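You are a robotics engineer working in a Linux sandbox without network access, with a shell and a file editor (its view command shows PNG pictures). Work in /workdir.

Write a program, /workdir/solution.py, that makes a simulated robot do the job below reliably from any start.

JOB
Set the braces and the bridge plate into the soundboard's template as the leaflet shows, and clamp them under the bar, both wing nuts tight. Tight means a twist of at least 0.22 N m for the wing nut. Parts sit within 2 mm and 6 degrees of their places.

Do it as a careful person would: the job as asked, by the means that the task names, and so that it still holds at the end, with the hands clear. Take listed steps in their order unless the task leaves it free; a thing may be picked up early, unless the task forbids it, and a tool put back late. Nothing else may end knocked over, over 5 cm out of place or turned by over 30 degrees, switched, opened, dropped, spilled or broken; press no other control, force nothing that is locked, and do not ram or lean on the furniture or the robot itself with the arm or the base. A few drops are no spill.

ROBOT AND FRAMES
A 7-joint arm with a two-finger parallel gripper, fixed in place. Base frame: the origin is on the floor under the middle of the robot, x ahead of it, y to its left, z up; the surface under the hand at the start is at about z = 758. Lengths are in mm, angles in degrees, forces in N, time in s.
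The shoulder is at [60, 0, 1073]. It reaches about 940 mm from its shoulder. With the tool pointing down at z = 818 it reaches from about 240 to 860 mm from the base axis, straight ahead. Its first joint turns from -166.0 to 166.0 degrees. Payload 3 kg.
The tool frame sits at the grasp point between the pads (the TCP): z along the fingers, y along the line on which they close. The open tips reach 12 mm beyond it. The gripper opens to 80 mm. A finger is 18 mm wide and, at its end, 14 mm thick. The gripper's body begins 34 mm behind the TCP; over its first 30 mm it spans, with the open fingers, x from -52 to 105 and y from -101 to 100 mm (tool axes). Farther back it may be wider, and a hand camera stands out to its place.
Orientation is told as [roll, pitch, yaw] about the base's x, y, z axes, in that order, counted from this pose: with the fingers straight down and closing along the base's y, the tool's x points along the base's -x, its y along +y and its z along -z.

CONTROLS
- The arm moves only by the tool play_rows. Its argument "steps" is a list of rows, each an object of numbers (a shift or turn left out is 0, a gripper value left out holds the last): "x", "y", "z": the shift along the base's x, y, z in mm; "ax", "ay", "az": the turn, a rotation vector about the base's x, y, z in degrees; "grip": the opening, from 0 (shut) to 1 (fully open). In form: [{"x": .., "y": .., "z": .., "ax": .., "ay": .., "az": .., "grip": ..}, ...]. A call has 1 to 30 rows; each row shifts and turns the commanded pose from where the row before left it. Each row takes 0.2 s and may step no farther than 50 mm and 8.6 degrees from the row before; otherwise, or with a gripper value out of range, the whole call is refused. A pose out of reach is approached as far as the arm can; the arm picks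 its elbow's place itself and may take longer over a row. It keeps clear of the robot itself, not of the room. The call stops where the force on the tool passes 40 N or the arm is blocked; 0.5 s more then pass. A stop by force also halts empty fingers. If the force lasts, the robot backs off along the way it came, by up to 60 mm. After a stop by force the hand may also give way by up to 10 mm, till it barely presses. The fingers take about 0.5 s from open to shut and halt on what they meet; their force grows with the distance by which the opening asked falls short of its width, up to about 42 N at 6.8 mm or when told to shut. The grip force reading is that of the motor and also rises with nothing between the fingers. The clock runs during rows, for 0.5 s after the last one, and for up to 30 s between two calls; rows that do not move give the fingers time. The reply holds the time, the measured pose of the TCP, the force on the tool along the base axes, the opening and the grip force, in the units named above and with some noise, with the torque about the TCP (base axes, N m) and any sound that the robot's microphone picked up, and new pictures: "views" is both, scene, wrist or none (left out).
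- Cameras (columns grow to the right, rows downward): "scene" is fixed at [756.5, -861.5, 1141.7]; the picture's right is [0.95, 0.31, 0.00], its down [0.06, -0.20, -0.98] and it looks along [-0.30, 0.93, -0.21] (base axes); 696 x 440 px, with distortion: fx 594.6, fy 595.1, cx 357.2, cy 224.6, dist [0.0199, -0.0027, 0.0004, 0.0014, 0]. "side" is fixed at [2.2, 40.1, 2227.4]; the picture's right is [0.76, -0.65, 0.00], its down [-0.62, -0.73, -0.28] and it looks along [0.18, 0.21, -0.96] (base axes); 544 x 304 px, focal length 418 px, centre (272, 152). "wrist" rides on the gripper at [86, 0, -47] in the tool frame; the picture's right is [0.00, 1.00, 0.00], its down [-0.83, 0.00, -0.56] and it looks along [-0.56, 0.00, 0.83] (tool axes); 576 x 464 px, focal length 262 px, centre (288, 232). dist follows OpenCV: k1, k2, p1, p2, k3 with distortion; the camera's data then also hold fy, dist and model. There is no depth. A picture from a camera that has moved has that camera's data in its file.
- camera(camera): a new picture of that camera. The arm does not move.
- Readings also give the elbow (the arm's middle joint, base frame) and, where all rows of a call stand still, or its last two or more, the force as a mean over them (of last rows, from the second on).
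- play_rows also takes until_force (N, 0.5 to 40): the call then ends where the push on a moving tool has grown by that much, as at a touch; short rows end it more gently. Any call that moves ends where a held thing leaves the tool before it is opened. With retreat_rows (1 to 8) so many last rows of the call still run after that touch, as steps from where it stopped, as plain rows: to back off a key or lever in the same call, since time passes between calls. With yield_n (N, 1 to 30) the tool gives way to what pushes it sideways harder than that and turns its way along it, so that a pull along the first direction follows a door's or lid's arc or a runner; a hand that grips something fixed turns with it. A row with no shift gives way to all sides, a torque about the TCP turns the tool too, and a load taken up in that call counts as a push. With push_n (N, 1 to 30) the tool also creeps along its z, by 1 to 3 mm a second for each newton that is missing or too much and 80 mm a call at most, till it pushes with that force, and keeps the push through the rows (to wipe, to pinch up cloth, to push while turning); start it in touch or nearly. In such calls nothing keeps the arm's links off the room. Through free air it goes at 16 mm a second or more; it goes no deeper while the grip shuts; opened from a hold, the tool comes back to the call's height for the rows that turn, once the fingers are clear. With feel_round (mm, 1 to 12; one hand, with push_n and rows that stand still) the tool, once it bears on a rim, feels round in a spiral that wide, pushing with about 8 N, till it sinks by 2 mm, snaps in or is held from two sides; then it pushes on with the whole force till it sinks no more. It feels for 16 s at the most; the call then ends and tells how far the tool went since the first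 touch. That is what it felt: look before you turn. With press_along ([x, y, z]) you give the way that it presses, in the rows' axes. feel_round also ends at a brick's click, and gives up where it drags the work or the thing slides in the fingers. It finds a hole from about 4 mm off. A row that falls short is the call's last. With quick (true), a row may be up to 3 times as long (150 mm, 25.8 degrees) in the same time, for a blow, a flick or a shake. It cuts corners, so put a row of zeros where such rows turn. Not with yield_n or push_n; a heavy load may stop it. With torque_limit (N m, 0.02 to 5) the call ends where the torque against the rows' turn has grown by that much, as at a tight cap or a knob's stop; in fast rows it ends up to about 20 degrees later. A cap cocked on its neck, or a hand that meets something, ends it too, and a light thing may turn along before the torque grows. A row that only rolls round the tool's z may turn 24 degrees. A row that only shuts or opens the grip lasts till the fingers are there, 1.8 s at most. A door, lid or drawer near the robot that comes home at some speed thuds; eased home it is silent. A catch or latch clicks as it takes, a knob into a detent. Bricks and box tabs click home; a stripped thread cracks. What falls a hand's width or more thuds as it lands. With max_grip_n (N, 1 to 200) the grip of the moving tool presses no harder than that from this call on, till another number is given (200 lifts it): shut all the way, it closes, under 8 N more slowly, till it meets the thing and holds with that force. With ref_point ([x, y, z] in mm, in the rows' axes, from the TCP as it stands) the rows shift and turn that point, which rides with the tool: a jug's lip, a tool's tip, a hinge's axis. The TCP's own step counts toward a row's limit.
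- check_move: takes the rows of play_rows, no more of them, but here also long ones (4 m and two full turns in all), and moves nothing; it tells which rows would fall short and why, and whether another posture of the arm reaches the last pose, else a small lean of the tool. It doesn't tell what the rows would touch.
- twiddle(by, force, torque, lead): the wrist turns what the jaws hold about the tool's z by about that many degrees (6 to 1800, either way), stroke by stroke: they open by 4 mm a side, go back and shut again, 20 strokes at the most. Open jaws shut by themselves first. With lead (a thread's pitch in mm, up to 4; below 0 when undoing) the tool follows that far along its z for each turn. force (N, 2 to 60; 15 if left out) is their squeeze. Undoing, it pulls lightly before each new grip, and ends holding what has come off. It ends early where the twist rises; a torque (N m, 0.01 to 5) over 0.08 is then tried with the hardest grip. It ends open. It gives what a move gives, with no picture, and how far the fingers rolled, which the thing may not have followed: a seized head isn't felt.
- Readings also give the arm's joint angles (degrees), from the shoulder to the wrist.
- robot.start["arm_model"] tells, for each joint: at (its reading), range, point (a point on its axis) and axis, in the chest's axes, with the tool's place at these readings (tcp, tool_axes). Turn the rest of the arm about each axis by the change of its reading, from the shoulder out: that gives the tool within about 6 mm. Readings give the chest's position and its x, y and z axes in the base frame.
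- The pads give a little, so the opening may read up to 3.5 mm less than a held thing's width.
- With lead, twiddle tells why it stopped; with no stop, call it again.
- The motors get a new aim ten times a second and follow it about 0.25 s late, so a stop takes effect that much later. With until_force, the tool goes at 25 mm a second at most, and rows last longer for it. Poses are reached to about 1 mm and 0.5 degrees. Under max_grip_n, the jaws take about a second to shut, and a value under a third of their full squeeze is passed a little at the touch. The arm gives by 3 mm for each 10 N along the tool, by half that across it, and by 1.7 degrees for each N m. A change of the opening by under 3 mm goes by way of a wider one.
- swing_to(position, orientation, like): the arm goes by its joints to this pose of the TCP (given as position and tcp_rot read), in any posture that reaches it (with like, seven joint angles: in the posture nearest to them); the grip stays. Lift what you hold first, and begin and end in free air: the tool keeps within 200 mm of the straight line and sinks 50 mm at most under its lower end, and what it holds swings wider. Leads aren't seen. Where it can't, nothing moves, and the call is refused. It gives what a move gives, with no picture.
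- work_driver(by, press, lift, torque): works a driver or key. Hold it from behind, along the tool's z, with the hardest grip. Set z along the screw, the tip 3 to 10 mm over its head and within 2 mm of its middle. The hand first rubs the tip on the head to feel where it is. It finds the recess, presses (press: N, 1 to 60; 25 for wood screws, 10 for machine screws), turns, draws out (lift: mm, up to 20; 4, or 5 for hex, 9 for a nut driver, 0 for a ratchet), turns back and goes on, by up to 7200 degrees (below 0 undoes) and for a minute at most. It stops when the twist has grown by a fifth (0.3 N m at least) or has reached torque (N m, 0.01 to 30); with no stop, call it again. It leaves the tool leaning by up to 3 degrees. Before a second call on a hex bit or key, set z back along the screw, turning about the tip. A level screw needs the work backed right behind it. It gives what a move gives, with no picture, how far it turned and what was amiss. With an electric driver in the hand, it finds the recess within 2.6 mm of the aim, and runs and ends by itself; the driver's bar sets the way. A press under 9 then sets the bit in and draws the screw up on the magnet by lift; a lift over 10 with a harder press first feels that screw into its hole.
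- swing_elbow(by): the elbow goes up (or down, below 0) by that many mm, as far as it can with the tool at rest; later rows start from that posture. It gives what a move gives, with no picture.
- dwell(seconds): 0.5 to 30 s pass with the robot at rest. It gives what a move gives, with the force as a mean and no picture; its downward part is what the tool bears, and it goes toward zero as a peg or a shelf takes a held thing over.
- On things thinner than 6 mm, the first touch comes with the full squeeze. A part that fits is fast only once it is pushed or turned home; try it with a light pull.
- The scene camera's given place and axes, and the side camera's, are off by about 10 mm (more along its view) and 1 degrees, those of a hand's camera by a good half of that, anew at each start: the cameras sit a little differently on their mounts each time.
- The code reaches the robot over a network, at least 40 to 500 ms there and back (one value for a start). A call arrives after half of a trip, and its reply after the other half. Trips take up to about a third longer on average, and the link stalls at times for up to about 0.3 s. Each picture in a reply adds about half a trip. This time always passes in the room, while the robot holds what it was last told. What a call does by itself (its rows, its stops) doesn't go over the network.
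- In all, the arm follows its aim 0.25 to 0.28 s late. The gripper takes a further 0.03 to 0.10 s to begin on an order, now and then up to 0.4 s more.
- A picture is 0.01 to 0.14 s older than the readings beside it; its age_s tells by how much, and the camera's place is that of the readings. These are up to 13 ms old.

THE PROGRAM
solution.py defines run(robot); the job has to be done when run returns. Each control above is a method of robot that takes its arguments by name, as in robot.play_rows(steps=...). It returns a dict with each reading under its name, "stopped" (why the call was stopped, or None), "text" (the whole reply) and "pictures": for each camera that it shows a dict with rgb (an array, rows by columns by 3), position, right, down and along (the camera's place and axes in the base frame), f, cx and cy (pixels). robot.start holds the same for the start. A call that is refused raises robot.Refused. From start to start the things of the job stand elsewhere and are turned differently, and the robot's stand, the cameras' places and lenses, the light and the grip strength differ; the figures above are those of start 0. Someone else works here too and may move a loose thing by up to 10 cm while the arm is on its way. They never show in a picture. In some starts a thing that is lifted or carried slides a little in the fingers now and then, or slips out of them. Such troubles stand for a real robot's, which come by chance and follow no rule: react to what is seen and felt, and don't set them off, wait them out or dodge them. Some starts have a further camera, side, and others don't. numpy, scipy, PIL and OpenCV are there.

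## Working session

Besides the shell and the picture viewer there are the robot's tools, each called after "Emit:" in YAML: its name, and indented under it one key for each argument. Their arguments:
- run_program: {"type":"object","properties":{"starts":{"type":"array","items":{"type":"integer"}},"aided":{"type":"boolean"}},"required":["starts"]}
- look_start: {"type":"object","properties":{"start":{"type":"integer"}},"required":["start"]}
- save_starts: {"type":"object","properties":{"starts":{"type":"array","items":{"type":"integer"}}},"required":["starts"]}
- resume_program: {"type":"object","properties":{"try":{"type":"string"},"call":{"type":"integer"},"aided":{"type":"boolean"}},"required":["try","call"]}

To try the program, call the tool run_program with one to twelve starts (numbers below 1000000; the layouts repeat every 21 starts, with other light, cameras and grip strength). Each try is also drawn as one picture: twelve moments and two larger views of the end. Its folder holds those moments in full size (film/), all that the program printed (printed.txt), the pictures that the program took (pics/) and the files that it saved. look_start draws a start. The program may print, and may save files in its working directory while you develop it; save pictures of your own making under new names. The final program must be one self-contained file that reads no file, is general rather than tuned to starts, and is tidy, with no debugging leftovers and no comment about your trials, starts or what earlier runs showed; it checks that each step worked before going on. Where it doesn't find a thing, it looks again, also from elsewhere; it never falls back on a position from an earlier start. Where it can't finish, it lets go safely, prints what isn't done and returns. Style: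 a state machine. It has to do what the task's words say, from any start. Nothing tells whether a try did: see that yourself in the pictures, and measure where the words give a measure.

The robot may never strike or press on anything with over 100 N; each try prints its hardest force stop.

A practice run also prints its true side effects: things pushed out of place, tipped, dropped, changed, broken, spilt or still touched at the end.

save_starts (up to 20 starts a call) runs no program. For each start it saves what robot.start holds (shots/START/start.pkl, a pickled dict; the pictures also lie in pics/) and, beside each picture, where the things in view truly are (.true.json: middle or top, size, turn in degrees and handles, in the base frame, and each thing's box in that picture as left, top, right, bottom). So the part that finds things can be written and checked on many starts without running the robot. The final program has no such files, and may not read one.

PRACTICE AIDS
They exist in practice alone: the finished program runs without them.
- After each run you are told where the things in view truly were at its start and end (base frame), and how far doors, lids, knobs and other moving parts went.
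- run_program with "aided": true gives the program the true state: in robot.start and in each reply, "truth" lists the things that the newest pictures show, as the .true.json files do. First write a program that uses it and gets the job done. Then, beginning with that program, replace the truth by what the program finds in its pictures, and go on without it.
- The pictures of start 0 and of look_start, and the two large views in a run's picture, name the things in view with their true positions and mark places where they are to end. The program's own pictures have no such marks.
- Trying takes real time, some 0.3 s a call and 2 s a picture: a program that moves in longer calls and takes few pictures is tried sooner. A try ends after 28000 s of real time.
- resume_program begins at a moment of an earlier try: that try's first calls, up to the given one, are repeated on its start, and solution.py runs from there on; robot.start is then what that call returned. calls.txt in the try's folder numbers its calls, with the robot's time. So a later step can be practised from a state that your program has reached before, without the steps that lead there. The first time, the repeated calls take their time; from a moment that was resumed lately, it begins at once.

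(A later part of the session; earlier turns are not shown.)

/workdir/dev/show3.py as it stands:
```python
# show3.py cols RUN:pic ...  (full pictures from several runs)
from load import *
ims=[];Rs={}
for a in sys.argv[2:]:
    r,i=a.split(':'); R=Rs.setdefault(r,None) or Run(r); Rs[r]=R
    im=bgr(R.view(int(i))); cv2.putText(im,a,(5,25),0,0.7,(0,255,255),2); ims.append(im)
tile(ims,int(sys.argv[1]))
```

Emit:
run_program:
  starts: [377,378,379,380,381,382]

```text
start 377: the program ran to its end; ended at 3219 s after 1416 calls; force stops 0; side effects: none; picture: runs/069_start377/film.png
truly, at the start (base frame, mm): red-marked cross brace middle [-8.0, 817.0, 748.0], turned 52.0 degrees; blue-marked cross brace middle [188.0, 750.0, 748.0], turned 46.0 degrees; wide shoulder brace middle [43.0, 737.0, 748.0], turned -118.0 degrees; long tone bar middle [166.0, 690.0, 748.0], turned -133.0 degrees; short tone bar middle [692.0, 428.0, 748.0], turned 152.0 degrees; finger brace middle [569.0, 281.0, 746.0], turned -165.0 degrees; finger brace middle [752.0, 324.0, 746.0], turned -152.0 degrees; finger brace middle [616.0, 279.0, 746.0], turned -144.0 degrees; finger brace middle [746.0, 245.0, 746.0], turned -5.0 degrees; flat neck graft middle [637.0, 195.0, 744.0], turned -31.0 degrees; bridge plate middle [641.0, 349.0, 756.0], turned 51.0 degrees; clamp bar middle [274.0, 398.0, 749.0], turned 141.0 degrees; wing nut middle [501.0, 319.0, 750.0], turned 23.0 degrees; wing nut middle [514.0, 205.0, 750.0], turned -129.0 degrees
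truly, at the end (base frame, mm): red-marked cross brace middle [375.0, 549.0, 768.0], turned 0.0 degrees; blue-marked cross brace middle [275.0, 444.0, 744.0], turned -46.0 degrees; wide shoulder brace middle [482.0, 473.0, 768.0], turned 45.0 degrees; long tone bar middle [328.0, 635.0, 768.0], turned -120.0 degrees; short tone bar middle [291.0, 644.0, 768.0], turned 63.0 degrees; finger brace middle [436.0, 609.0, 767.0], turned 180.0 degrees; finger brace middle [345.0, 518.0, 767.0], turned 90.0 degrees; finger brace middle [306.0, 519.0, 767.0], turned -90.0 degrees; finger brace middle [436.0, 650.0, 767.0], turned 0.0 degrees; flat neck graft middle [501.0, 454.0, 765.0], turned 45.0 degrees; bridge plate middle [359.0, 596.0, 763.0], turned -44.0 degrees; clamp bar middle [392.0, 562.0, 785.0], turned 135.0 degrees; wing nut middle [535.0, 419.0, 804.0], turned -39.0 degrees; wing nut middle [250.0, 705.0, 804.0], turned -33.0 degrees; leaflet middle [643.0, 687.0, 873.0], turned -47.0 degrees
choose: the hand has no room at the blue-marked cross brace
choose: the hand has no room at the blue-marked cross brace
choose: the hand has no room at the blue-marked cross brace
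choose: the hand has no room at the blue-marked cross brace
choose: the hand has no room at the blue-marked cross brace
choose: the hand has no room at the blue-marked cross brace
choose: the hand has no room at the blue-marked cross brace
choose: the hand has no room at the blue-marked cross brace
choose: the hand has no room at the blue-marked cross brace
choose: the hand has no room at the blue-marked cross brace
FAILED blue-marked cross brace
choose: the hand has no room at the finger brace
choose: the hand has no room at the finger brace
The finger brace is not found.
choose: the hand has no room at the finger brace
carry: the part has left the hand

start 378: the program ran to its end; ended at 2955 s after 1386 calls; force stops 0; side effects: none; picture: runs/069_start378/film.png
truly, at the start (base frame, mm): red-marked cross brace middle [50.0, 692.0, 748.0], turned 46.0 degrees; blue-marked cross brace middle [96.0, 667.0, 748.0], turned 44.0 degrees; wide shoulder brace middle [-124.0, 664.0, 748.0], turned 97.0 degrees; long tone bar middle [70.0, 820.0, 748.0], turned 24.0 degrees; short tone bar middle [456.0, 236.0, 748.0], turned 22.0 degrees; finger brace middle [688.0, 307.0, 746.0], turned -51.0 degrees; finger brace middle [491.0, 25.0, 746.0], turned 92.0 degrees; finger brace middle [309.0, 169.0, 746.0], turned -50.0 degrees; finger brace middle [472.0, 167.0, 746.0], turned 54.0 degrees; flat neck graft middle [647.0, 97.0, 744.0], turned -51.0 degrees; bridge plate middle [565.0, 300.0, 756.0], turned 66.0 degrees; clamp bar middle [80.0, 389.0, 749.0], turned -49.0 degrees; wing nut middle [434.0, 92.0, 750.0], turned 133.0 degrees; wing nut middle [668.0, 483.0, 750.0], turned 128.0 degrees
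truly, at the end (base frame, mm): red-marked cross brace middle [269.0, 443.0, 768.0], turned 0.0 degrees; blue-marked cross brace middle [299.0, 474.0, 768.0], turned -90.0 degrees; wide shoulder brace middle [375.0, 367.0, 768.0], turned 45.0 degrees; long tone bar middle [221.0, 530.0, 768.0], turned -120.0 degrees; short tone bar middle [185.0, 538.0, 768.0], turned 63.0 degrees; finger brace middle [471.0, 416.0, 764.0], turned -68.0 degrees; finger brace middle [331.0, 503.0, 767.0], turned -180.0 degrees; finger brace middle [240.0, 413.0, 767.0], turned -90.0 degrees; finger brace middle [330.0, 544.0, 767.0], turned -180.0 degrees; flat neck graft middle [395.0, 347.0, 765.0], turned 45.0 degrees; bridge plate middle [253.0, 490.0, 763.0], turned -45.0 degrees; clamp bar middle [285.0, 456.0, 785.0], turned -45.0 degrees; wing nut middle [144.0, 599.0, 804.0], turned 151.0 degrees; wing nut middle [429.0, 313.0, 804.0], turned -93.0 degrees; leaflet middle [466.0, 706.0, 873.0], turned -37.0 degrees
take: the bridge plate is not between the fingers
press_home: the blue-marked cross brace does not go into its place
carry: the part has left the hand
carry: the arm was stopped (row 5 (row 5: joint 5, 6 at its end (1 is at the shoulder); short by 15.0 mm and 4.0 degrees))
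carry: the arm was stopped (row 4 (row 4: joint 5, 6 at its end (1 is at the shoulder); short by 15.0 mm and 4.0 degrees))
carry: the arm was stopped (row 5 (row 5: joint 5, 6 at its end (1 is at the shoulder); short by 15.0 mm and 4.0 degrees))
carry: the arm was stopped (row 4 (row 4: joint 5, 6 at its end (1 is at the shoulder); short by 15.0 mm and 4.0 degrees))
carry: the arm was stopped (row 5 (row 5: joint 5, 6 at its end (1 is at the shoulder); short by 16.0 mm and 4.0 degrees))
carry: the arm was stopped (row 4 (row 4: joint 5, 6 at its end (1 is at the shoulder); short by 15.0 mm and 4.0 degrees))
carry: the arm was stopped (row 5 (row 5: joint 5, 6 at its end (1 is at the shoulder); short by 15.0 mm and 4.0 degrees))
carry: the arm was stopped (row 4 (row 4: joint 5, 6 at its end (1 is at the shoulder); short by 5.0 mm and 1.0 degrees))
carry: the arm was stopped (row 4 (row 4: joint 5, 6 at its end (1 is at the shoulder); short by 5.0 mm and 1.0 degrees))
FAILED finger brace
The finger brace is not found.
take: the finger brace is not between the fingers
take: the finger brace is not between the fingers

start 379: the program ran to its end; ended at 1899 s after 1029 calls; force stops 1, the hardest at 40 N; side effects: none; picture: runs/069_start379/film.png
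truly, at the start (base frame, mm): red-marked cross brace middle [273.0, 600.0, 748.0], turned 52.0 degrees; blue-marked cross brace middle [130.0, 540.0, 748.0], turned -133.0 degrees; wide shoulder brace middle [121.0, 602.0, 748.0], turned -129.0 degrees; long tone bar middle [163.0, 776.0, 748.0], turned 137.0 degrees; short tone bar middle [552.0, 115.0, 748.0], turned 53.0 degrees; finger brace middle [519.0, 136.0, 746.0], turned 66.0 degrees; finger brace middle [606.0, -13.0, 746.0], turned 64.0 degrees; finger brace middle [670.0, 135.0, 746.0], turned 0.0 degrees; finger brace middle [659.0, 17.0, 746.0], turned 94.0 degrees; flat neck graft middle [584.0, 62.0, 744.0], turned -106.0 degrees; bridge plate middle [795.0, 252.0, 756.0], turned 8.0 degrees; clamp bar middle [262.0, 284.0, 749.0], turned 140.0 degrees; wing nut middle [771.0, 76.0, 750.0], turned 143.0 degrees; wing nut middle [645.0, -42.0, 750.0], turned -83.0 degrees
truly, at the end (base frame, mm): red-marked cross brace middle [411.0, 372.0, 768.0], turned 0.0 degrees; blue-marked cross brace middle [441.0, 403.0, 768.0], turned -90.0 degrees; wide shoulder brace middle [517.0, 296.0, 768.0], turned 45.0 degrees; long tone bar middle [363.0, 459.0, 768.0], turned 60.0 degrees; short tone bar middle [366.0, 422.0, 768.0], turned 43.0 degrees; finger brace middle [380.0, 342.0, 767.0], turned 90.0 degrees; finger brace middle [341.0, 341.0, 767.0], turned 90.0 degrees; finger brace middle [472.0, 473.0, 767.0], turned 0.0 degrees; finger brace middle [472.0, 432.0, 767.0], turned -180.0 degrees; flat neck graft middle [536.0, 277.0, 765.0], turned -135.0 degrees; bridge plate middle [394.0, 419.0, 763.0], turned -45.0 degrees; clamp bar middle [428.0, 384.0, 785.0], turned 135.0 degrees;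 wing nut middle [285.0, 528.0, 804.0], turned -36.0 degrees; wing nut middle [571.0, 243.0, 804.0], turned 93.0 degrees; leaflet middle [578.0, 650.0, 873.0], turned -41.0 degrees
The short tone bar is not found.
The short tone bar is not found.
The short tone bar is not found.
FAILED short tone bar
take: the finger brace is not between the fingers

start 380: the program ran to its end; ended at 3594 s after 1487 calls; force stops 1, the hardest at 40 N; side effects: gb cap tipped; gb cap was pushed out of place; gb cap was pushed out of place; picture: runs/069_start380/film.png
truly, at the start (base frame, mm): red-marked cross brace middle [640.0, 418.0, 748.0], turned 179.0 degrees; blue-marked cross brace middle [678.0, 443.0, 748.0], turned 0.0 degrees; wide shoulder brace middle [552.0, 533.0, 748.0], turned -179.0 degrees; long tone bar middle [516.0, 632.0, 748.0], turned 38.0 degrees; short tone bar middle [499.0, -169.0, 748.0], turned -79.0 degrees; finger brace middle [591.0, -112.0, 746.0], turned 98.0 degrees; finger brace middle [558.0, -298.0, 746.0], turned -74.0 degrees; finger brace middle [437.0, -214.0, 746.0], turned 167.0 degrees; finger brace middle [821.0, -32.0, 746.0], turned 143.0 degrees; flat neck graft middle [486.0, -334.0, 744.0], turned -48.0 degrees; bridge plate middle [808.0, -135.0, 756.0], turned -8.0 degrees; clamp bar middle [434.0, 166.0, 749.0], turned -85.0 degrees; wing nut middle [561.0, -241.0, 750.0], turned 110.0 degrees; wing nut middle [617.0, -330.0, 750.0], turned 140.0 degrees
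truly, at the end (base frame, mm): red-marked cross brace middle [604.0, 173.0, 768.0], turned -45.0 degrees; blue-marked cross brace middle [646.0, 174.0, 768.0], turned -135.0 degrees; wide shoulder brace middle [625.0, 45.0, 768.0], turned 0.0 degrees; long tone bar middle [631.0, 268.0, 768.0], turned 15.0 degrees; short tone bar middle [611.0, 300.0, 768.0], turned 18.0 degrees; finger brace middle [533.0, 201.0, 767.0], turned -135.0 degrees; finger brace middle [718.0, 201.0, 767.0], turned -46.0 degrees; finger brace middle [690.0, 173.0, 767.0], turned 135.0 degrees; finger brace middle [561.0, 173.0, 767.0], turned -135.0 degrees; flat neck graft middle [625.0, 18.0, 765.0], turned 0.0 degrees; bridge plate middle [624.0, 218.0, 763.0], turned -90.0 degrees; clamp bar middle [625.0, 171.0, 785.0], turned -90.0 degrees; wing nut middle [625.0, 372.0, 804.0], turned -110.0 degrees; wing nut middle [598.0, 313.0, 777.0], turned 137.0 degrees; tailpiece cap nut middle [625.0, -32.0, 805.0], turned 0.0 degrees; leaflet middle [924.0, 248.0, 873.0], turned -86.0 degrees
take: the finger brace is not between the fingers
carry: the part has left the hand
choose: the hand has no room at the wing nut
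choose: the hand has no room at the wing nut
choose: the hand has no room at the wing nut
choose: the hand has no room at the wing nut
choose: the hand has no room at the wing nut
run_nut_down: the part has left the hand
run_nut_down: the wing nut has come off its stud
start_nut: the wing nut does not go onto its stud
start_nut: the wing nut does not go onto its stud
carry: the part has left the hand
take: the wing nut is not between the fingers
choose: the hand has no room at the wing nut
choose: the hand has no room at the wing nut
The wing nut is not found.
The wing nut is not found.
Not done: wing nut

start 381: the program ran to its end; ended at 2458 s after 1321 calls; force stops 0; side effects: none; picture: runs/069_start381/film.png
truly, at the start (base frame, mm): red-marked cross brace middle [192.0, 593.0, 748.0], turned 43.0 degrees; blue-marked cross brace middle [185.0, 660.0, 748.0], turned 51.0 degrees; wide shoulder brace middle [166.0, 721.0, 748.0], turned 33.0 degrees; long tone bar middle [138.0, 816.0, 748.0], turned 45.0 degrees; short tone bar middle [556.0, 190.0, 748.0], turned 47.0 degrees; finger brace middle [468.0, 105.0, 746.0], turned 104.0 degrees; finger brace middle [576.0, 32.0, 746.0], turned -154.0 degrees; finger brace middle [607.0, 121.0, 746.0], turned -155.0 degrees; finger brace middle [751.0, 103.0, 746.0], turned 154.0 degrees; flat neck graft middle [531.0, 217.0, 744.0], turned -127.0 degrees; bridge plate middle [691.0, 193.0, 756.0], turned 41.0 degrees; clamp bar middle [286.0, 314.0, 749.0], turned -43.0 degrees; wing nut middle [732.0, 410.0, 750.0], turned 38.0 degrees; wing nut middle [819.0, 241.0, 750.0], turned -17.0 degrees
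truly, at the end (base frame, mm): red-marked cross brace middle [410.0, 444.0, 768.0], turned 0.0 degrees; blue-marked cross brace middle [440.0, 474.0, 768.0], turned -90.0 degrees; wide shoulder brace middle [517.0, 367.0, 768.0], turned 45.0 degrees; long tone bar middle [363.0, 529.0, 768.0], turned 60.0 degrees; short tone bar middle [326.0, 538.0, 768.0], turned 63.0 degrees; finger brace middle [471.0, 543.0, 767.0], turned -180.0 degrees; finger brace middle [471.0, 503.0, 767.0], turned 0.0 degrees; finger brace middle [340.0, 413.0, 767.0], turned -90.0 degrees; finger brace middle [381.0, 412.0, 767.0], turned 90.0 degrees; flat neck graft middle [536.0, 348.0, 765.0], turned -135.0 degrees; bridge plate middle [394.0, 490.0, 763.0], turned -45.0 degrees; clamp bar middle [429.0, 456.0, 785.0], turned -45.0 degrees; wing nut middle [285.0, 599.0, 804.0], turned 161.0 degrees; wing nut middle [571.0, 313.0, 804.0], turned -48.0 degrees
take: the finger brace is not between the fingers
take: the finger brace is not between the fingers

start 382: the program ran to its end; ended at 2797 s after 1244 calls; force stops 0; side effects: none; picture: runs/069_start382/film.png
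truly, at the start (base frame, mm): red-marked cross brace middle [187.0, 668.0, 748.0], turned 44.0 degrees; blue-marked cross brace middle [162.0, 698.0, 748.0], turned 41.0 degrees; wide shoulder brace middle [115.0, 797.0, 748.0], turned 72.0 degrees; long tone bar middle [15.0, 644.0, 748.0], turned -129.0 degrees; short tone bar middle [701.0, 92.0, 748.0], turned -48.0 degrees; finger brace middle [727.0, 352.0, 746.0], turned 174.0 degrees; finger brace middle [681.0, 531.0, 746.0], turned -144.0 degrees; finger brace middle [504.0, 146.0, 746.0], turned -13.0 degrees; finger brace middle [493.0, 198.0, 746.0], turned 41.0 degrees; flat neck graft middle [594.0, 100.0, 744.0], turned -37.0 degrees; bridge plate middle [629.0, 272.0, 756.0], turned 59.0 degrees; clamp bar middle [245.0, 369.0, 749.0], turned -43.0 degrees; wing nut middle [756.0, 418.0, 750.0], turned -138.0 degrees; wing nut middle [409.0, 169.0, 750.0], turned 18.0 degrees
truly, at the end (base frame, mm): red-marked cross brace middle [375.0, 479.0, 768.0], turned 0.0 degrees; blue-marked cross brace middle [405.0, 509.0, 768.0], turned -90.0 degrees; wide shoulder brace middle [482.0, 402.0, 768.0], turned 45.0 degrees; long tone bar middle [328.0, 565.0, 768.0], turned 60.0 degrees; short tone bar middle [291.0, 573.0, 768.0], turned 63.0 degrees; finger brace middle [436.0, 538.0, 767.0], turned 180.0 degrees; finger brace middle [346.0, 447.0, 767.0], turned 90.0 degrees; finger brace middle [436.0, 579.0, 767.0], turned 0.0 degrees; finger brace middle [305.0, 448.0, 767.0], turned 90.0 degrees; flat neck graft middle [501.0, 383.0, 765.0], turned 45.0 degrees; bridge plate middle [359.0, 526.0, 763.0], turned -45.0 degrees; clamp bar middle [393.0, 491.0, 785.0], turned -45.0 degrees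; wing nut middle [535.0, 349.0, 804.0], turned 113.0 degrees; wing nut middle [250.0, 634.0, 804.0], turned 140.0 degrees; leaflet middle [520.0, 768.0, 873.0], turned -32.0 degrees
carry: the part has left the hand
take: the flat neck graft is not between the fingers
carry: the part has left the hand
carry: the part has left the hand
carry: the part has left the hand
```

```bash
cd /workdir; for s in 377 378 379 380 381 382; do echo $s $(grep -c LAID runs/069_start$s/log.txt) $(grep RESULT runs/069_start$s/log.txt | awk '{print substr($2,1,4) ":" $(NF-2) "/" $NF}'); done; n=$(grep -n "LAID wing" runs/069_start380/log.txt | head -1 | cut -d: -f1); tail -n +$n runs/069_start380/log.txt | grep -v "trace.* 170 ->\|   play" | cut -c1-230 | head -110
```

```text
377 17 brid:1/3 brid:1/1 red-:1/1 long:1/1 shor:1/1 fing:1/1 fing:1/1 fing:3/4 fing:1/1 flat:1/1 flat:1/1 wide:1/1 clam:1/1 wing:1/1 wing:1/1
378 17 brid:1/1 brid:1/2 red-:1/1 blue:2/3 long:1/3 shor:1/4 fing:1/1 fing:1/1 fing:1/1 fing:1/1 flat:1/1 flat:1/1 wide:1/1 clam:1/1 wing:1/1 wing:1/1
379 17 brid:1/1 brid:1/2 brid:1/2 red-:1/3 blue:1/1 long:1/3 fing:1/1 fing:1/1 fing:1/1 flat:1/1 wide:1/1 clam:1/1 wing:1/1 wing:1/1
380 16 brid:1/1 brid:1/2 red-:1/1 blue:1/1 long:1/1 shor:1/2 fing:1/2 fing:2/2 fing:1/1 fing:1/1 wide:1/3 clam:1/1 wing:1/1 wing:6/7 wing:2/1 wing:3/2 wing:4/3
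381 17 brid:1/1 brid:1/1 red-:1/1 blue:1/5 long:1/5 shor:1/1 fing:1/2 fing:1/3 fing:2/4 fing:2/3 flat:1/1 flat:1/1 wide:1/1 clam:1/2 wing:1/1 wing:1/4
382 17 brid:1/1 brid:1/1 brid:1/2 red-:1/1 blue:2/8 long:1/2 shor:1/1 fing:1/1 fing:1/1 fing:1/1 fing:1/5 flat:2/3 flat:1/4 wide:1/1 clam:1/1 wing:1/1 wing:2/2 wing:3/4 wing:1/1
LAID wing nut 105 110 [-204.43    0.39   77.8 ]
search wing nut t 1521.2 pic 170
   trace wing nut from [-265.      0.     40.59] to [-204.43    0.39   77.8 ] -105 -> [-184.86   36.     18.31] [   4.06   -6.76 -120.53]  0.16 pics [170, 171, 172]
survey wing nut t 1537.9 pic 173
   trace wing nut from [-265.      0.     40.59] to [-204.43    0.39   77.8 ] -105 -> [-224.61   21.64   17.24] [ -0.05   2.12 177.23] SIDE- 0.2 pics [179, 180, 177]
   loose [('wing n', 411, -64, 0, 20)] cpu 73
search wing nut t 1592.0 pic 184
   trace wing nut from [-326.09   40.06    0.16] to [-326.09   40.06    0.16] -149 -> [-326.38   39.96    0.05] [  -1.15    1.06 -149.63] SIDE- 0.47 pics [184, 185, 186]
choose wing nut t 1639.3 pic 187
   part [411.01 -63.82   0.  ] 20 grasp (array([ 0. ,  0. , 14.2]), 0, array([0., 0.]), 28, np.float64(0.0)) slide False cpu 0
take wing nut t 1639.3 pic 187
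   fit take/hover wing nut [-0.17  0.28  0.    0.    0.   -0.46] 0.86 pics [187]
RESULT wing nut 1 setbacks 1 rounds 1
carry wing nut t 1666.1 pic 188
start_nut wing nut t 1698.0 pic 188
run_nut_down wing nut t 1710.0 pic 188
choose wing nut t 1874.9 pic 188
   part [-326.38   39.96    0.05] -150 grasp (array([ 4.  ,  0.  , 12.89]), 0, array([0., 0.]), 48, np.float64(13.7)) slide False cpu 1
take wing nut t 1874.9 pic 188
   fit take/hover wing nut [-0.26 -0.63 -0.    0.   -0.   -0.34] 0.57 pics [188]
carry wing nut t 1893.6 pic 189
put_aside wing nut t 1900.8 pic 189
search wing nut t 1909.6 pic 189
   trace wing nut from [-319.79  -39.92    0.78] to [-319.79  -39.92    0.78] -90 -> [-319.76  -40.37   -0.49] [  1.61  -0.27 -88.05] SIDE- 0.55 pics [189, 190, 191]
choose wing nut t 1927.7 pic 192
   part [-319.76  -40.37   -0.49] -88 grasp (array([ 2.61,  0.  , 14.76]), 180, array([ 0., 12.]), 48, np.float64(1.7)) slide False cpu 0
take wing nut t 1927.7 pic 192
   fit take/hover wing nut [ 0.68 -0.21  0.   -0.   -0.   -0.02] 0.38 pics [192]
carry wing nut t 1950.8 pic 193
   EXC carry/travel the part has left the hand at [-217.33  -88.77   56.36] gap 26.4 t 1960.6 stopped in row 10: the held thing left the tool; the commanded pose is now the measured one
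  TROUBLE the part has left the hand
recover wing nut t 1960.6 pic 193
search wing nut t 1962.5 pic 193
   trace wing nut from [-276.78  -54.97   43.06] to [-207.42  -82.68   48.17] -6 -> [-180.83  -38.09   20.45] [ -8.41 -15.28  48.57] SIDE- 0.54 pics [193, 194, 195]
choose wing nut t 1976.8 pic 196
   part [-180.83  -38.09   20.45] 49 grasp None slide (0.0, 0.0, array([0., 0.]), array([ -4.06, -14.44])) cpu 1
slide_clear wing nut t 1976.8 pic 196
   fit slide_clear/hover wing nut [-0.24  0.35  0.   -0.    0.    0.56] 0.61 pics [196]
search wing nut t 2003.5 pic 197
   trace wing nut from [-180.83  -38.09   20.45] to [-185.75  -51.74   20.37] 49 -> [-192.65  -53.03   18.34] [ -0.58   0.12 -47.26]  0.8 pics [197, 198, 199]
choose wing nut t 2013.9 pic 200
   part [-192.65  -53.03   18.34] -47 grasp (array([ 4.38,  2.33, 18.45]), -152, array([-11.27,  21.19]), 20, np.float64(27.3)) slide False cpu 0
take wing nut t 2013.9 pic 200
   fit take/hover wing nut [ 0.4   0.51  0.   -0.   -0.   -0.77] 0.51 pics [200]
carry wing nut t 2037.8 pic 201
LAID wing nut 7 27 [-86.75 -10.25  65.43]
search wing nut t 2042.4 pic 201
   trace wing nut from [-174.62  -44.55   62.47] to [-86.75 -10.25  65.43] -31 -> [-123.95  -23.59   36.96] [-0.12 -0.04 22.42]  0.89 pics [201, 202, 203]
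choose wing nut t 2056.0 pic 204
   part [-123.95  -23.59   36.96] 22 grasp None slide (0.0, 0.0, array([0., 0.]), array([-12.12, -21.86])) cpu 1
slide_clear wing nut t 2056.0 pic 204
   fit slide_clear/hover wing nut [ 0.01  0.09  0.   -0.   -0.   -0.25] 0.82 pics [204]
search wing nut t 2076.1 pic 205
   trace wing nut from [-123.95  -23.59   36.96] to [-136.09  -45.43   36.96] 22 -> [-137.34  -24.74   29.03] [-13.39 -33.66  43.62]  0.66 pics [205, 206, 207]
choose wing nut t 2086.6 pic 208
  TROUBLE the hand has no room at the wing nut
recover wing nut t 2086.6 pic 208
survey wing nut t 2094.3 pic 208
   trace wing nut from [-123.95  -23.59   36.96] to [-136.09  -45.43   36.96] 22 -> [-136.93  -24.67   29.99] [-14.29 -36.88  43.61]  0.66 pics [215, 216, 214]
   loose [] cpu 64
search wing nut t 2145.8 pic 219
   trace wing nut from [-136.93  -24.67   29.99] to [-136.93  -24.67   29.99] 44 -> [-137.09  -25.07   29.4 ] [-18.56 -34.1   46.94]  0.73 pics [219, 220, 221]
choose wing nut t 2186.8 pic 222
  TROUBLE the hand has no room at the wing nut
recover wing nut t 2186.8 pic 222
search wing nut t 2195.0 pic 222
   trace wing nut from [-136.93  -24.67   29.99] to [-136.93  -24.67   29.99] 44 -> [-137.24  -25.08   29.4 ] [-18.79 -34.07  47.15]  0.7 pics [222, 223, 224]
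choose wing nut t 2205.6 pic 225
  TROUBLE the hand has no room at the wing nut
recover wing nut t 2205.6 pic 225
survey wing nut t 2213.8 pic 225
   trace wing nut from [-136.93  -24.67   29.99] to [-136.93  -24.67   29.99] 44 -> [-137.02  -25.24   29.75] [-17.45 -32.91  46.86]  0.74 pics [232, 231, 229]
   loose [] cpu 66
search wing nut t 2263.1 pic 236
   trace wing nut from [-137.02  -25.24   29.75] to [-137.02  -25.24   29.75] 47 -> [-137.06  -25.17   29.27] [-18.83 -34.04  47.03]  0.74 pics [236, 237, 238]
choose wing nut t 2303.5 pic 239
  TROUBLE the hand has no room at the wing nut
recover wing nut t 2303.5 pic 239
search wing nut t 2311.7 pic 239
   trace wing nut from [-137.02  -25.24   29.75] to [-137.02  -25.24   29.75] 47 -> [-137.24  -25.44   29.71] [-19.36 -33.45  47.23]  0.77 pics [239, 240, 241]
choose wing nut t 2322.6 pic 242
  TROUBLE the hand has no room at the wing nut
recover wing nut t 2322.6 pic 242
survey wing nut t 2331.0 pic 242
   trace wing nut from [-137.02  -25.24   29.75] to [-137.02  -25.24   29.75] 47 -> [-142.2   -24.69   23.15] [ -0.13   8.44 -44.75] UPSIDE 0.28 pics [249, 250, 248]
   loose [] cpu 54
search wing nut t 2377.7 pic 253
   trace wing nut from [584.37 -30.     1.76] to [584.37 -30.     1.76] 33 -> [584.58 -80.17   1.61] [ 0.54  4.11 28.55]  0.41 pics [253, 254, 255]
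choose wing nut t 2421.2 pic 256
   part [584.58 -80.17   1.61] 29 grasp (array([ 0. ,  0. , 14.2]), 0, array([0., 0.]), 28, np.float64(0.0)) slide False cpu 0
take wing nut t 2421.2 pic 256
   fit take/hover wing nut [ 0.42 -0.01  0.   -0.   -0.    2.16] 0.23 pics [256]
RESULT wing nut 1 setbacks 6 rounds 7
carry wing nut t 2442.2 pic 257
start_nut wing nut t 2461.1 pic 257
run_nut_down  t 2473.2 pic 257
   EXC run_nut_down the part has left the hand at [201.7    0.82  82.85] gap 0.2 t 2649.9 stopped in row 6: the held thing left the tool; the commanded pose is now the measured one
  TROUBLE the part has left the hand
recover  t 2649.9 pic 257
run_nut_down  t 2651.6 pic 257
  TROUBLE the wing nut has come off its stud
recover wing nut t 2762.2 pic 257
survey wing nut t 2763.9 pic 257
   trace wing nut from [202.    0.   54.2] to [202.    0.   54.2] 42 -> [202.54   1.14  68.2 ] [  3.39  -5.24 118.25]  0.5 pics [260, 266, 265]
   loose [] cpu 54
search wing nut t 2814.9 pic 268
   trace wing nut from [584.49 -30.19   1.72] to [584.49 -30.19   1.72] 52 -> [584.34 -29.81   1.43] [ 3.56  3.3  37.4 ]  0.38 pics [268, 269, 270]
choose wing nut t 2858.2 pic 271
   part [584.34 -29.81   1.43] 37 grasp (array([-1.7 ,  0.  , 15.33]), 0, array([ 0., -8.]), 28, np.float64(2.0)) slide False cpu 0
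take wing nut t 2858.2 pic 271
```

```bash
cd /workdir; f(){ n=$(grep -n "$2" runs/069_start$1/log.txt | head -$3 | tail -1 | cut -d: -f1); tail -n +$n runs/069_start$1/log.txt | grep -v "trace.* 170 ->\|   play" | cut -c1-230 | head -$4; echo; }; f 377 "LAID blue" 1 12; f 379 "LAID short" 1 22; n=$(grep -n "joint 5, 6" runs/069_start378/log.txt | head -1 | cut -d: -f1); sed -n "$((n-22)),$((n+16))p" runs/069_start378/log.txt | grep -v "   play" | cut -c1-230; grep -B4 -m1 "joint 5, 6" runs/069_start378/joints.txt | cut -c1-200
```

```text
LAID blue-marked cross brace 13 51 [-214.78    1.02   82.99]
search blue-marked cross brace t 426.8 pic 53
   trace blue-marked  from [-282.47  -21.83   29.7 ] to [-214.78    1.02   82.99] 59 -> [-183.75    9.09   33.09] [-9.06  9.32 78.77]  0.13 pics [53, 54, 55]
survey blue-marked cross brace t 439.7 pic 56
   fit survey/shows_seated/fit_in_seat blue-marked  [ 0.72  0.11 -3.13  4.61 -0.32  0.03] 0.59 pics [64, 63, 62, 65]
   trace blue-marked  from [-282.47  -21.83   29.7 ] to [-214.78    1.02   82.99] 59 -> [-331.16   34.83   -1.69] [   7.52   -2.76 -100.45] ON BACK 0.5 pics [62, 63, 60]
   loose [('wing n', 248, -95, 0, 72), ('wing n', 338, -166, 0, 96), ('flat n', 433, -87, 0, 14), ('wide s', -370, -124, 0, -73), ('long t', -247, -70, 0, 90), ('finger', 359, -42, 0, 81), ('finger', 474, 26, 0, 40), ('short ', 30
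search blue-marked cross brace t 492.8 pic 67
   trace blue-marked  from [-331.57   36.03   -0.16] to [-331.57   36.03   -0.16] -101 -> [-331.45   36.07   -0.5 ] [  -1.92    0.11 -101.55] LYING 0.91 pics [67, 68, 69]
choose blue-marked cross brace t 538.3 pic 70
   part [-331.45   36.07   -0.5 ] -102 grasp (array([71.7 , -0.  , 15.33]), 180, array([0., 8.]), 28, np.float64(14.0)) slide False cpu 0
take blue-marked cross brace t 538.3 pic 70

LAID short tone bar 26 32 [-110.34  -18.61   56.3 ]
search short tone bar t 632.1 pic 96
   trace short tone b from [ -5.92 -50.45  55.5 ] to [-110.34  -18.61   56.3 ] -73 -> [-72.64 -28.95  32.84] [ 10.5   -6.4  -80.85] LYING 0.27 pics [96, 97, 98]
survey short tone bar t 640.9 pic 99
   fit survey/shows_seated/fit_in_seat short tone b [-0.1  -0.07 -3.    2.74  0.8   0.07] 0.39 pics [106, 107, 105, 109]
   trace short tone b from [ -5.92 -50.45  55.5 ] to [-110.34  -18.61   56.3 ] -73 -> [-129.8   -14.61   20.18] [  3.65  -1.04 -72.12]  0.38 pics [107, 106, 108]
   loose [('wing n', 455, -150, 0, 152), ('wing n', 462, 23, 0, 9), ('wide s', -370, -63, 0, -84), ('finger', 241, -113, 0, -70), ('finger', 424, -98, 0, -41), ('finger', 408, -156, 0, -71), ('flat n', 339, -119, 0, -62), ('clamp 
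search short tone bar t 686.2 pic 110
   trace short tone b from [-4.77 23.31 32.91] to [-4.77 23.31 32.91] -45 -> [ 7.02 10.7  35.29] [  0.4   -0.7  -44.96]  0.22 pics [110, 111, 112]
choose short tone bar t 725.2 pic 113
survey short tone bar t 725.2 pic 113
   fit survey/shows_seated/fit_in_seat short tone b [ -0.06  -1.17  -3.69 -10.39   0.17  -0.01] 0.28 pics [120, 121, 119, 123, 117]
   trace short tone b from [-4.77 23.31 32.91] to [-4.77 23.31 32.91] -45 -> [-6.68 23.94 35.08] [ -9.38   2.24 -45.29] ON BACK 0.49 pics [121, 120, 122]
   loose [('wing n', 455, -150, 0, 143), ('wing n', 462, 23, 0, 8), ('finger', 408, -156, 0, -72), ('wide s', -370, -63, 0, -84), ('finger', 241, -113, 0, -69), ('finger', 424, -98, 0, -41), ('flat n', 339, -119, 0, -61), ('finger
search short tone bar t 766.6 pic 124
   trace short tone b from [-129.92  -14.32   20.93] to [-129.92  -14.32   20.93] 108 -> [-77.73 -26.59  30.43] [14.1   4.1  95.48]  0.18 pics [124, 125, 126]
   fit search/fit_in_seat short tone b [-2.12 -0.06  0.11  0.3   5.97 -0.02] 0.13 pics [124, 125, 126]
choose short tone bar t 805.5 pic 127
survey short tone bar t 805.5 pic 127
   fit survey/shows_seated/fit_in_seat short tone b [22.11 -0.29 -7.38  2.4  10.43  0.57] 0.04 pics [134, 135, 137]
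   trace short tone b from [-129.92  -14.32   20.93] to [-129.92  -14.32   20.93] 108 -> [-78.3  -26.67  28.42] [13.43  3.99 95.51]  0.26 pics [134, 135, 137]
   loose [('wing n', 462, 23, 0, 9), ('wing n', 455, -150, 0, 152), ('flat n', 339, -119, 0, -62), ('finger', 408, -156, 0, -71), ('wide s', -370, -63, 0, -84), ('finger', 348, -7, 0, 44), ('finger', 423, -98, 0, -42), ('clamp ', 

   part [ 217.83 -194.44    0.32] -179 grasp (array([ 0. ,  0. , 14.2]), 0, array([0., 0.]), 25, np.float64(9.0)) slide False cpu 0
take finger brace t 1262.2 pic 141
   fit take/hover finger brace [-0.52  0.36  0.    0.    0.   -0.08] 0.78 pics [141]
carry finger brace t 1279.9 pic 142
put_aside finger brace t 1294.7 pic 142
search finger brace t 1303.1 pic 142
   trace finger brace from [-319.73  -41.17    1.54] to [-319.73  -41.17    1.54] -180 -> [-320.56  -41.02   -0.04] [  -1.69   -0.03 -179.76] LYING 0.84 pics [142, 143, 144]
choose finger brace t 1313.3 pic 145
   part [-320.56  -41.02   -0.04] -180 grasp (array([ 0.  ,  2.04, 15.41]), 90, array([-48.,   0.]), 52, np.float64(0.1)) slide False cpu 0
take finger brace t 1313.3 pic 145
   fit take/hover finger brace [-0.51 -0.15  0.   -0.    0.   -0.04] 0.83 pics [145]
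carry finger brace t 1333.3 pic 146
  TROUBLE the arm was stopped (row 5 (row 5: joint 5, 6 at its end (1 is at the shoulder); short by 15.0 mm and 4.0 degrees))
recover finger brace t 1342.1 pic 146
search finger brace t 1358.8 pic 146
   trace finger brace from [-321.47  -40.66   -0.34] to [-321.47  -40.66   -0.34] -180 -> [-320.25  -40.05   -0.02] [  -1.95    0.45 -178.77] LYING 0.68 pics [146, 147, 148]
choose finger brace t 1373.1 pic 149
   part [-320.25  -40.05   -0.02] -179 grasp (array([ 0.  ,  2.04, 15.66]), 90, array([-48.,   0.]), 52, np.float64(0.6)) slide False cpu 0
take finger brace t 1373.1 pic 149
   fit take/hover finger brace [-0.53 -0.27  0.    0.    0.    0.38] 0.83 pics [149]
carry finger brace t 1391.3 pic 150
  TROUBLE the arm was stopped (row 4 (row 4: joint 5, 6 at its end (1 is at the shoulder); short by 15.0 mm and 4.0 degrees))
1329.2 take [111.5, 45.8, -16.3, 106.6, -90.1, 27.3, -39.6] [-22.7, 269.0, 1235.6] [28.0, 650.2, 756.1] -134.5
1330.5 take [111.9, 46.1, -16.6, 106.5, -91.1, 27.6, -38.2] [-23.8, 272.3, 1236.8] [29.2, 650.2, 754.9] -134.7
1332.2 take [111.9, 46.1, -16.6, 106.5, -91.1, 27.6, -38.2] [-23.8, 272.3, 1236.8] [29.2, 650.3, 755.0] -134.7
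1333.3 take [111.6, 44.5, -16.5, 107.3, -90.4, 27.6, -39.6] [-21.0, 265.2, 1242.8] [30.2, 651.5, 766.5] -134.7
1342.1 carry [-6.7, 42.6, 40.5, 114.6, -164.2, -32.9, 39.3] [324.9, 22.9, 1265.2] [370.6, 333.3, 846.5] 158.4 row 5 (row 5: joint 5, 6 at its end (1 is at the shoulder); short by 15.0 mm and 4.0 degre
```

```bash
cd /workdir; n=$(grep -n "LAID blue" runs/069_start377/log.txt | head -1 | cut -d: -f1); tail -n +$((n+11)) runs/069_start377/log.txt | grep -v "trace.* 170 ->" | cut -c1-230 | head -50; python3 dev/show3.py 3 069_start379:96 069_start379:97 069_start379:98 069_start377:53 069_start377:72 069_start377:73
```

```text
   loose [('wing n', 248, -95, 0, 72), ('wing n', 338, -166, 0, 96), ('flat n', 433, -87, 0, 14), ('wide s', -370, -124, 0, -73), ('long t', -247, -70, 0, 90), ('finger', 359, -42, 0, 81), ('finger', 474, 26, 0, 40), ('short ', 30
search blue-marked cross brace t 492.8 pic 67
   trace blue-marked  from [-331.57   36.03   -0.16] to [-331.57   36.03   -0.16] -101 -> [-331.45   36.07   -0.5 ] [  -1.92    0.11 -101.55] LYING 0.91 pics [67, 68, 69]
choose blue-marked cross brace t 538.3 pic 70
   part [-331.45   36.07   -0.5 ] -102 grasp (array([71.7 , -0.  , 15.33]), 180, array([0., 8.]), 28, np.float64(14.0)) slide False cpu 0
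take blue-marked cross brace t 538.3 pic 70
   fit take/hover blue-marked  [ 0.48 -0.21  0.    0.   -0.   -0.05] 0.82 pics [70]
   play take/come_down/come_near/correct {'until_force': 5}  [-0.32 -0.14 -0.34  0.1   0.16 -0.22] F [-1.41  0.99 -0.4 ] T [0.02, 0.01, -0.01] gap 27.9
   play take/come_down/lower {'until_force': 5}  [-0.32 -0.14  0.83 -0.02  0.08  0.26] F [-0.07  0.78 -0.8 ] T [0.01, 0.01, 0.0] gap 27.9
   play take/come_down/correct {'until_force': 5}  [ 1.23  0.28 -0.73 -0.02  0.08 -0.24] F [ 0.35 -0.07  0.3 ] T [0.0, -0.02, 0.0] gap 27.9
   play take/grip {'max_grip_n': 200}  [ 1.23  0.42 -0.93  0.08  0.06 -0.24] F [-0.14 -0.11 -0.03] T [0.04, 0.0, -0.01] gap 15.0
carry blue-marked cross brace t 559.2 pic 71
put_aside blue-marked cross brace t 569.4 pic 71
   play put_aside/line_up/correct {'until_force': 5}  [ 1.07 -0.02  0.07  0.19  0.08  0.14] F [-0.78 -0.35 -1.2 ] T [0.02, 0.0, 0.01] gap 15.0
   play put_aside/line_up/correct {'until_force': 5}  [ 0.   -0.8  -0.53 -0.11 -0.12  0.08] F [-0.35 -0.21 -1.  ] T [0.01, 0.02, 0.03] gap 15.0
   play put_aside/lower {'until_force': 3} in row 6: TOUCH [-0.28  0.62 13.44 -0.01  0.18  0.06] F [-0.5   1.06  1.7 ] T [-0.02, -0.03, 0.01] gap 15.0
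search blue-marked cross brace t 579.0 pic 71
   trace blue-marked  from [ -70.  -152.5    0. ] to [ -70.  -152.5    0. ] 0 -> [ -70.09 -163.08   -0.4 ] [   0.18   -0.08 -179.93] LYING 0.94 pics [71, 72, 73]
choose blue-marked cross brace t 589.3 pic 74
   part [ -70.09 -163.08   -0.4 ] -180 grasp None slide (0.0, 0.0, array([0., 0.]), array([-11.72,  -9.37])) cpu 2
slide_clear blue-marked cross brace t 589.3 pic 74
   fit slide_clear/hover blue-marked  [ 0.27  0.02  0.   -0.    0.   -0.04] 0.63 pics [74]
   play slide_clear/come_near/correct {'until_force': 5}  [ 0.38  0.06  0.23 -0.01  0.17  0.42] F [ 0.49 -0.07 -0.2 ] T [0.02, -0.04, -0.02] gap 0.0
   play slide_clear/lower {'until_force': 2} in row 13: TOUCH [ 1.37  0.76  4.37 -0.01  0.17  0.32] F [-0.78  0.35 -0.4 ] T [0.01, -0.02, -0.01] gap 0.0
   play slide_clear/press {'push_n': 7, 'press_along': [0, 0, -1]}  [-0.14  0.42  0.    0.1   0.   -0.  ] F [ 0.25 -2.06  6.72] T [-0.06, -0.03, -0.03] gap 0.0
   play slide_clear/press {'push_n': 7, 'press_along': [0, 0, -1]}  [ 1.39  0.74 -0.3   0.1  -0.1  -0.  ] F [2.9  0.78 7.3 ] T [-0.07, -0.05, -0.02] gap 0.0
search blue-marked cross brace t 610.2 pic 75
   trace blue-marked  from [ -70.09 -163.08   -0.4 ] to [ -81.81 -172.44   -0.4 ] -180 -> [ -80.48 -171.21   -0.4 ] [  -0.49   -0.04 -179.93] LYING 0.91 pics [75, 76, 77]
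choose blue-marked cross brace t 620.6 pic 78
   part [ -80.48 -171.21   -0.4 ] -180 grasp (array([30. ,  0. , 14.2]), 0, array([0., 0.]), 22, np.float64(15.0)) slide False cpu 1
take blue-marked cross brace t 620.6 pic 78
   fit take/hover blue-marked  [-0.5   0.08  0.   -0.   -0.    0.01] 0.63 pics [78]
   play take/come_down/come_near/correct {'until_force': 5}  [ 0.07  0.1  -0.06 -0.12  0.04 -0.17] F [ 0.64 -0.35  0.  ] T [0.0, -0.01, -0.02] gap 22.4
   play take/come_down/lower {'until_force': 5}  [-0.36 -0.04 -0.14 -0.12  0.04 -0.17] F [0.  0.  0.4] T [-0.01, 0.01, 0.02] gap 22.4
   play take/grip {'max_grip_n': 200}  [-0.22 -0.04 -0.14 -0.12  0.04 -0.17] F [ 0.11  0.21 -0.07] T [-0.01, 0.01, -0.02] gap 15.2
carry blue-marked cross brace t 636.5 pic 79
put_aside blue-marked cross brace t 645.0 pic 79
   play put_aside/line_up/correct {'until_force': 5}  [ 0.3   0.46 -0.38  0.08  0.18 -0.09] F [-0.35  0.49 -0.3 ] T [0.01, 0.0, -0.02] gap 15.4
   play put_aside/lower {'until_force': 3} in row 7: TOUCH [ 1.64  0.25 13.54  0.08  0.18 -0.09] F [ 0.57 -1.13  1.  ] T [0.01, -0.04, 0.0] gap 15.4
search blue-marked cross brace t 653.4 pic 79
   trace blue-marked  from [-159.16   -1.     25.08] to [-159.16   -1.     25.08] 90 -> [-158.94   -0.48   23.61] [-0.42 -0.01 90.1 ] LYING 0.93 pics [79, 80, 81]
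choose blue-marked cross brace t 663.7 pic 82
   part [-158.94   -0.48   23.61] 90 grasp (array([30. ,  0. , 14.2]), 180, array([0., 0.]), 28, np.float64(3.8)) slide False cpu 0
take blue-marked cross brace t 663.7 pic 82
   fit take/hover blue-marked  [-0.52 -0.31  0.    0.   -0.   -0.01] 0.81 pics [82]
   play take/come_down/come_near/correct {'until_force': 5}  [ 1.09  0.17 -0.92  0.14  0.22  0.03] F [ 0.28 -0.14  0.3 ] T [-0.03, -0.01, 0.03] gap 28.0
   play take/come_down/come_near/correct {'until_force': 5}  [ 1.02 -0.04  0.18  0.14  0.22  0.03] F [0.21 0.07 0.  ] T [0.01, 0.0, 0.03] gap 28.0
   play take/come_down/lower {'until_force': 5}  [ 0.24  0.59  1.45 -0.06 -0.28  0.03] F [-0.28  0.42 -0.7 ] T [-0.03, -0.01, -0.01] gap 28.0
   play take/come_down/correct {'until_force': 5}  [ 0.17 -0.47 -0.03  0.14  0.12  0.03] F [0.28 0.28 0.7 ] T [0.0, 0.02, -0.01] gap 28.0
   play take/grip {'max_grip_n': 200}  [ 0.17 -0.47 -0.03  0.14  0.12  0.03] F [-0.01 -0.2   0.14] T [-0.02, -0.01, -0.04] gap 15.4
```

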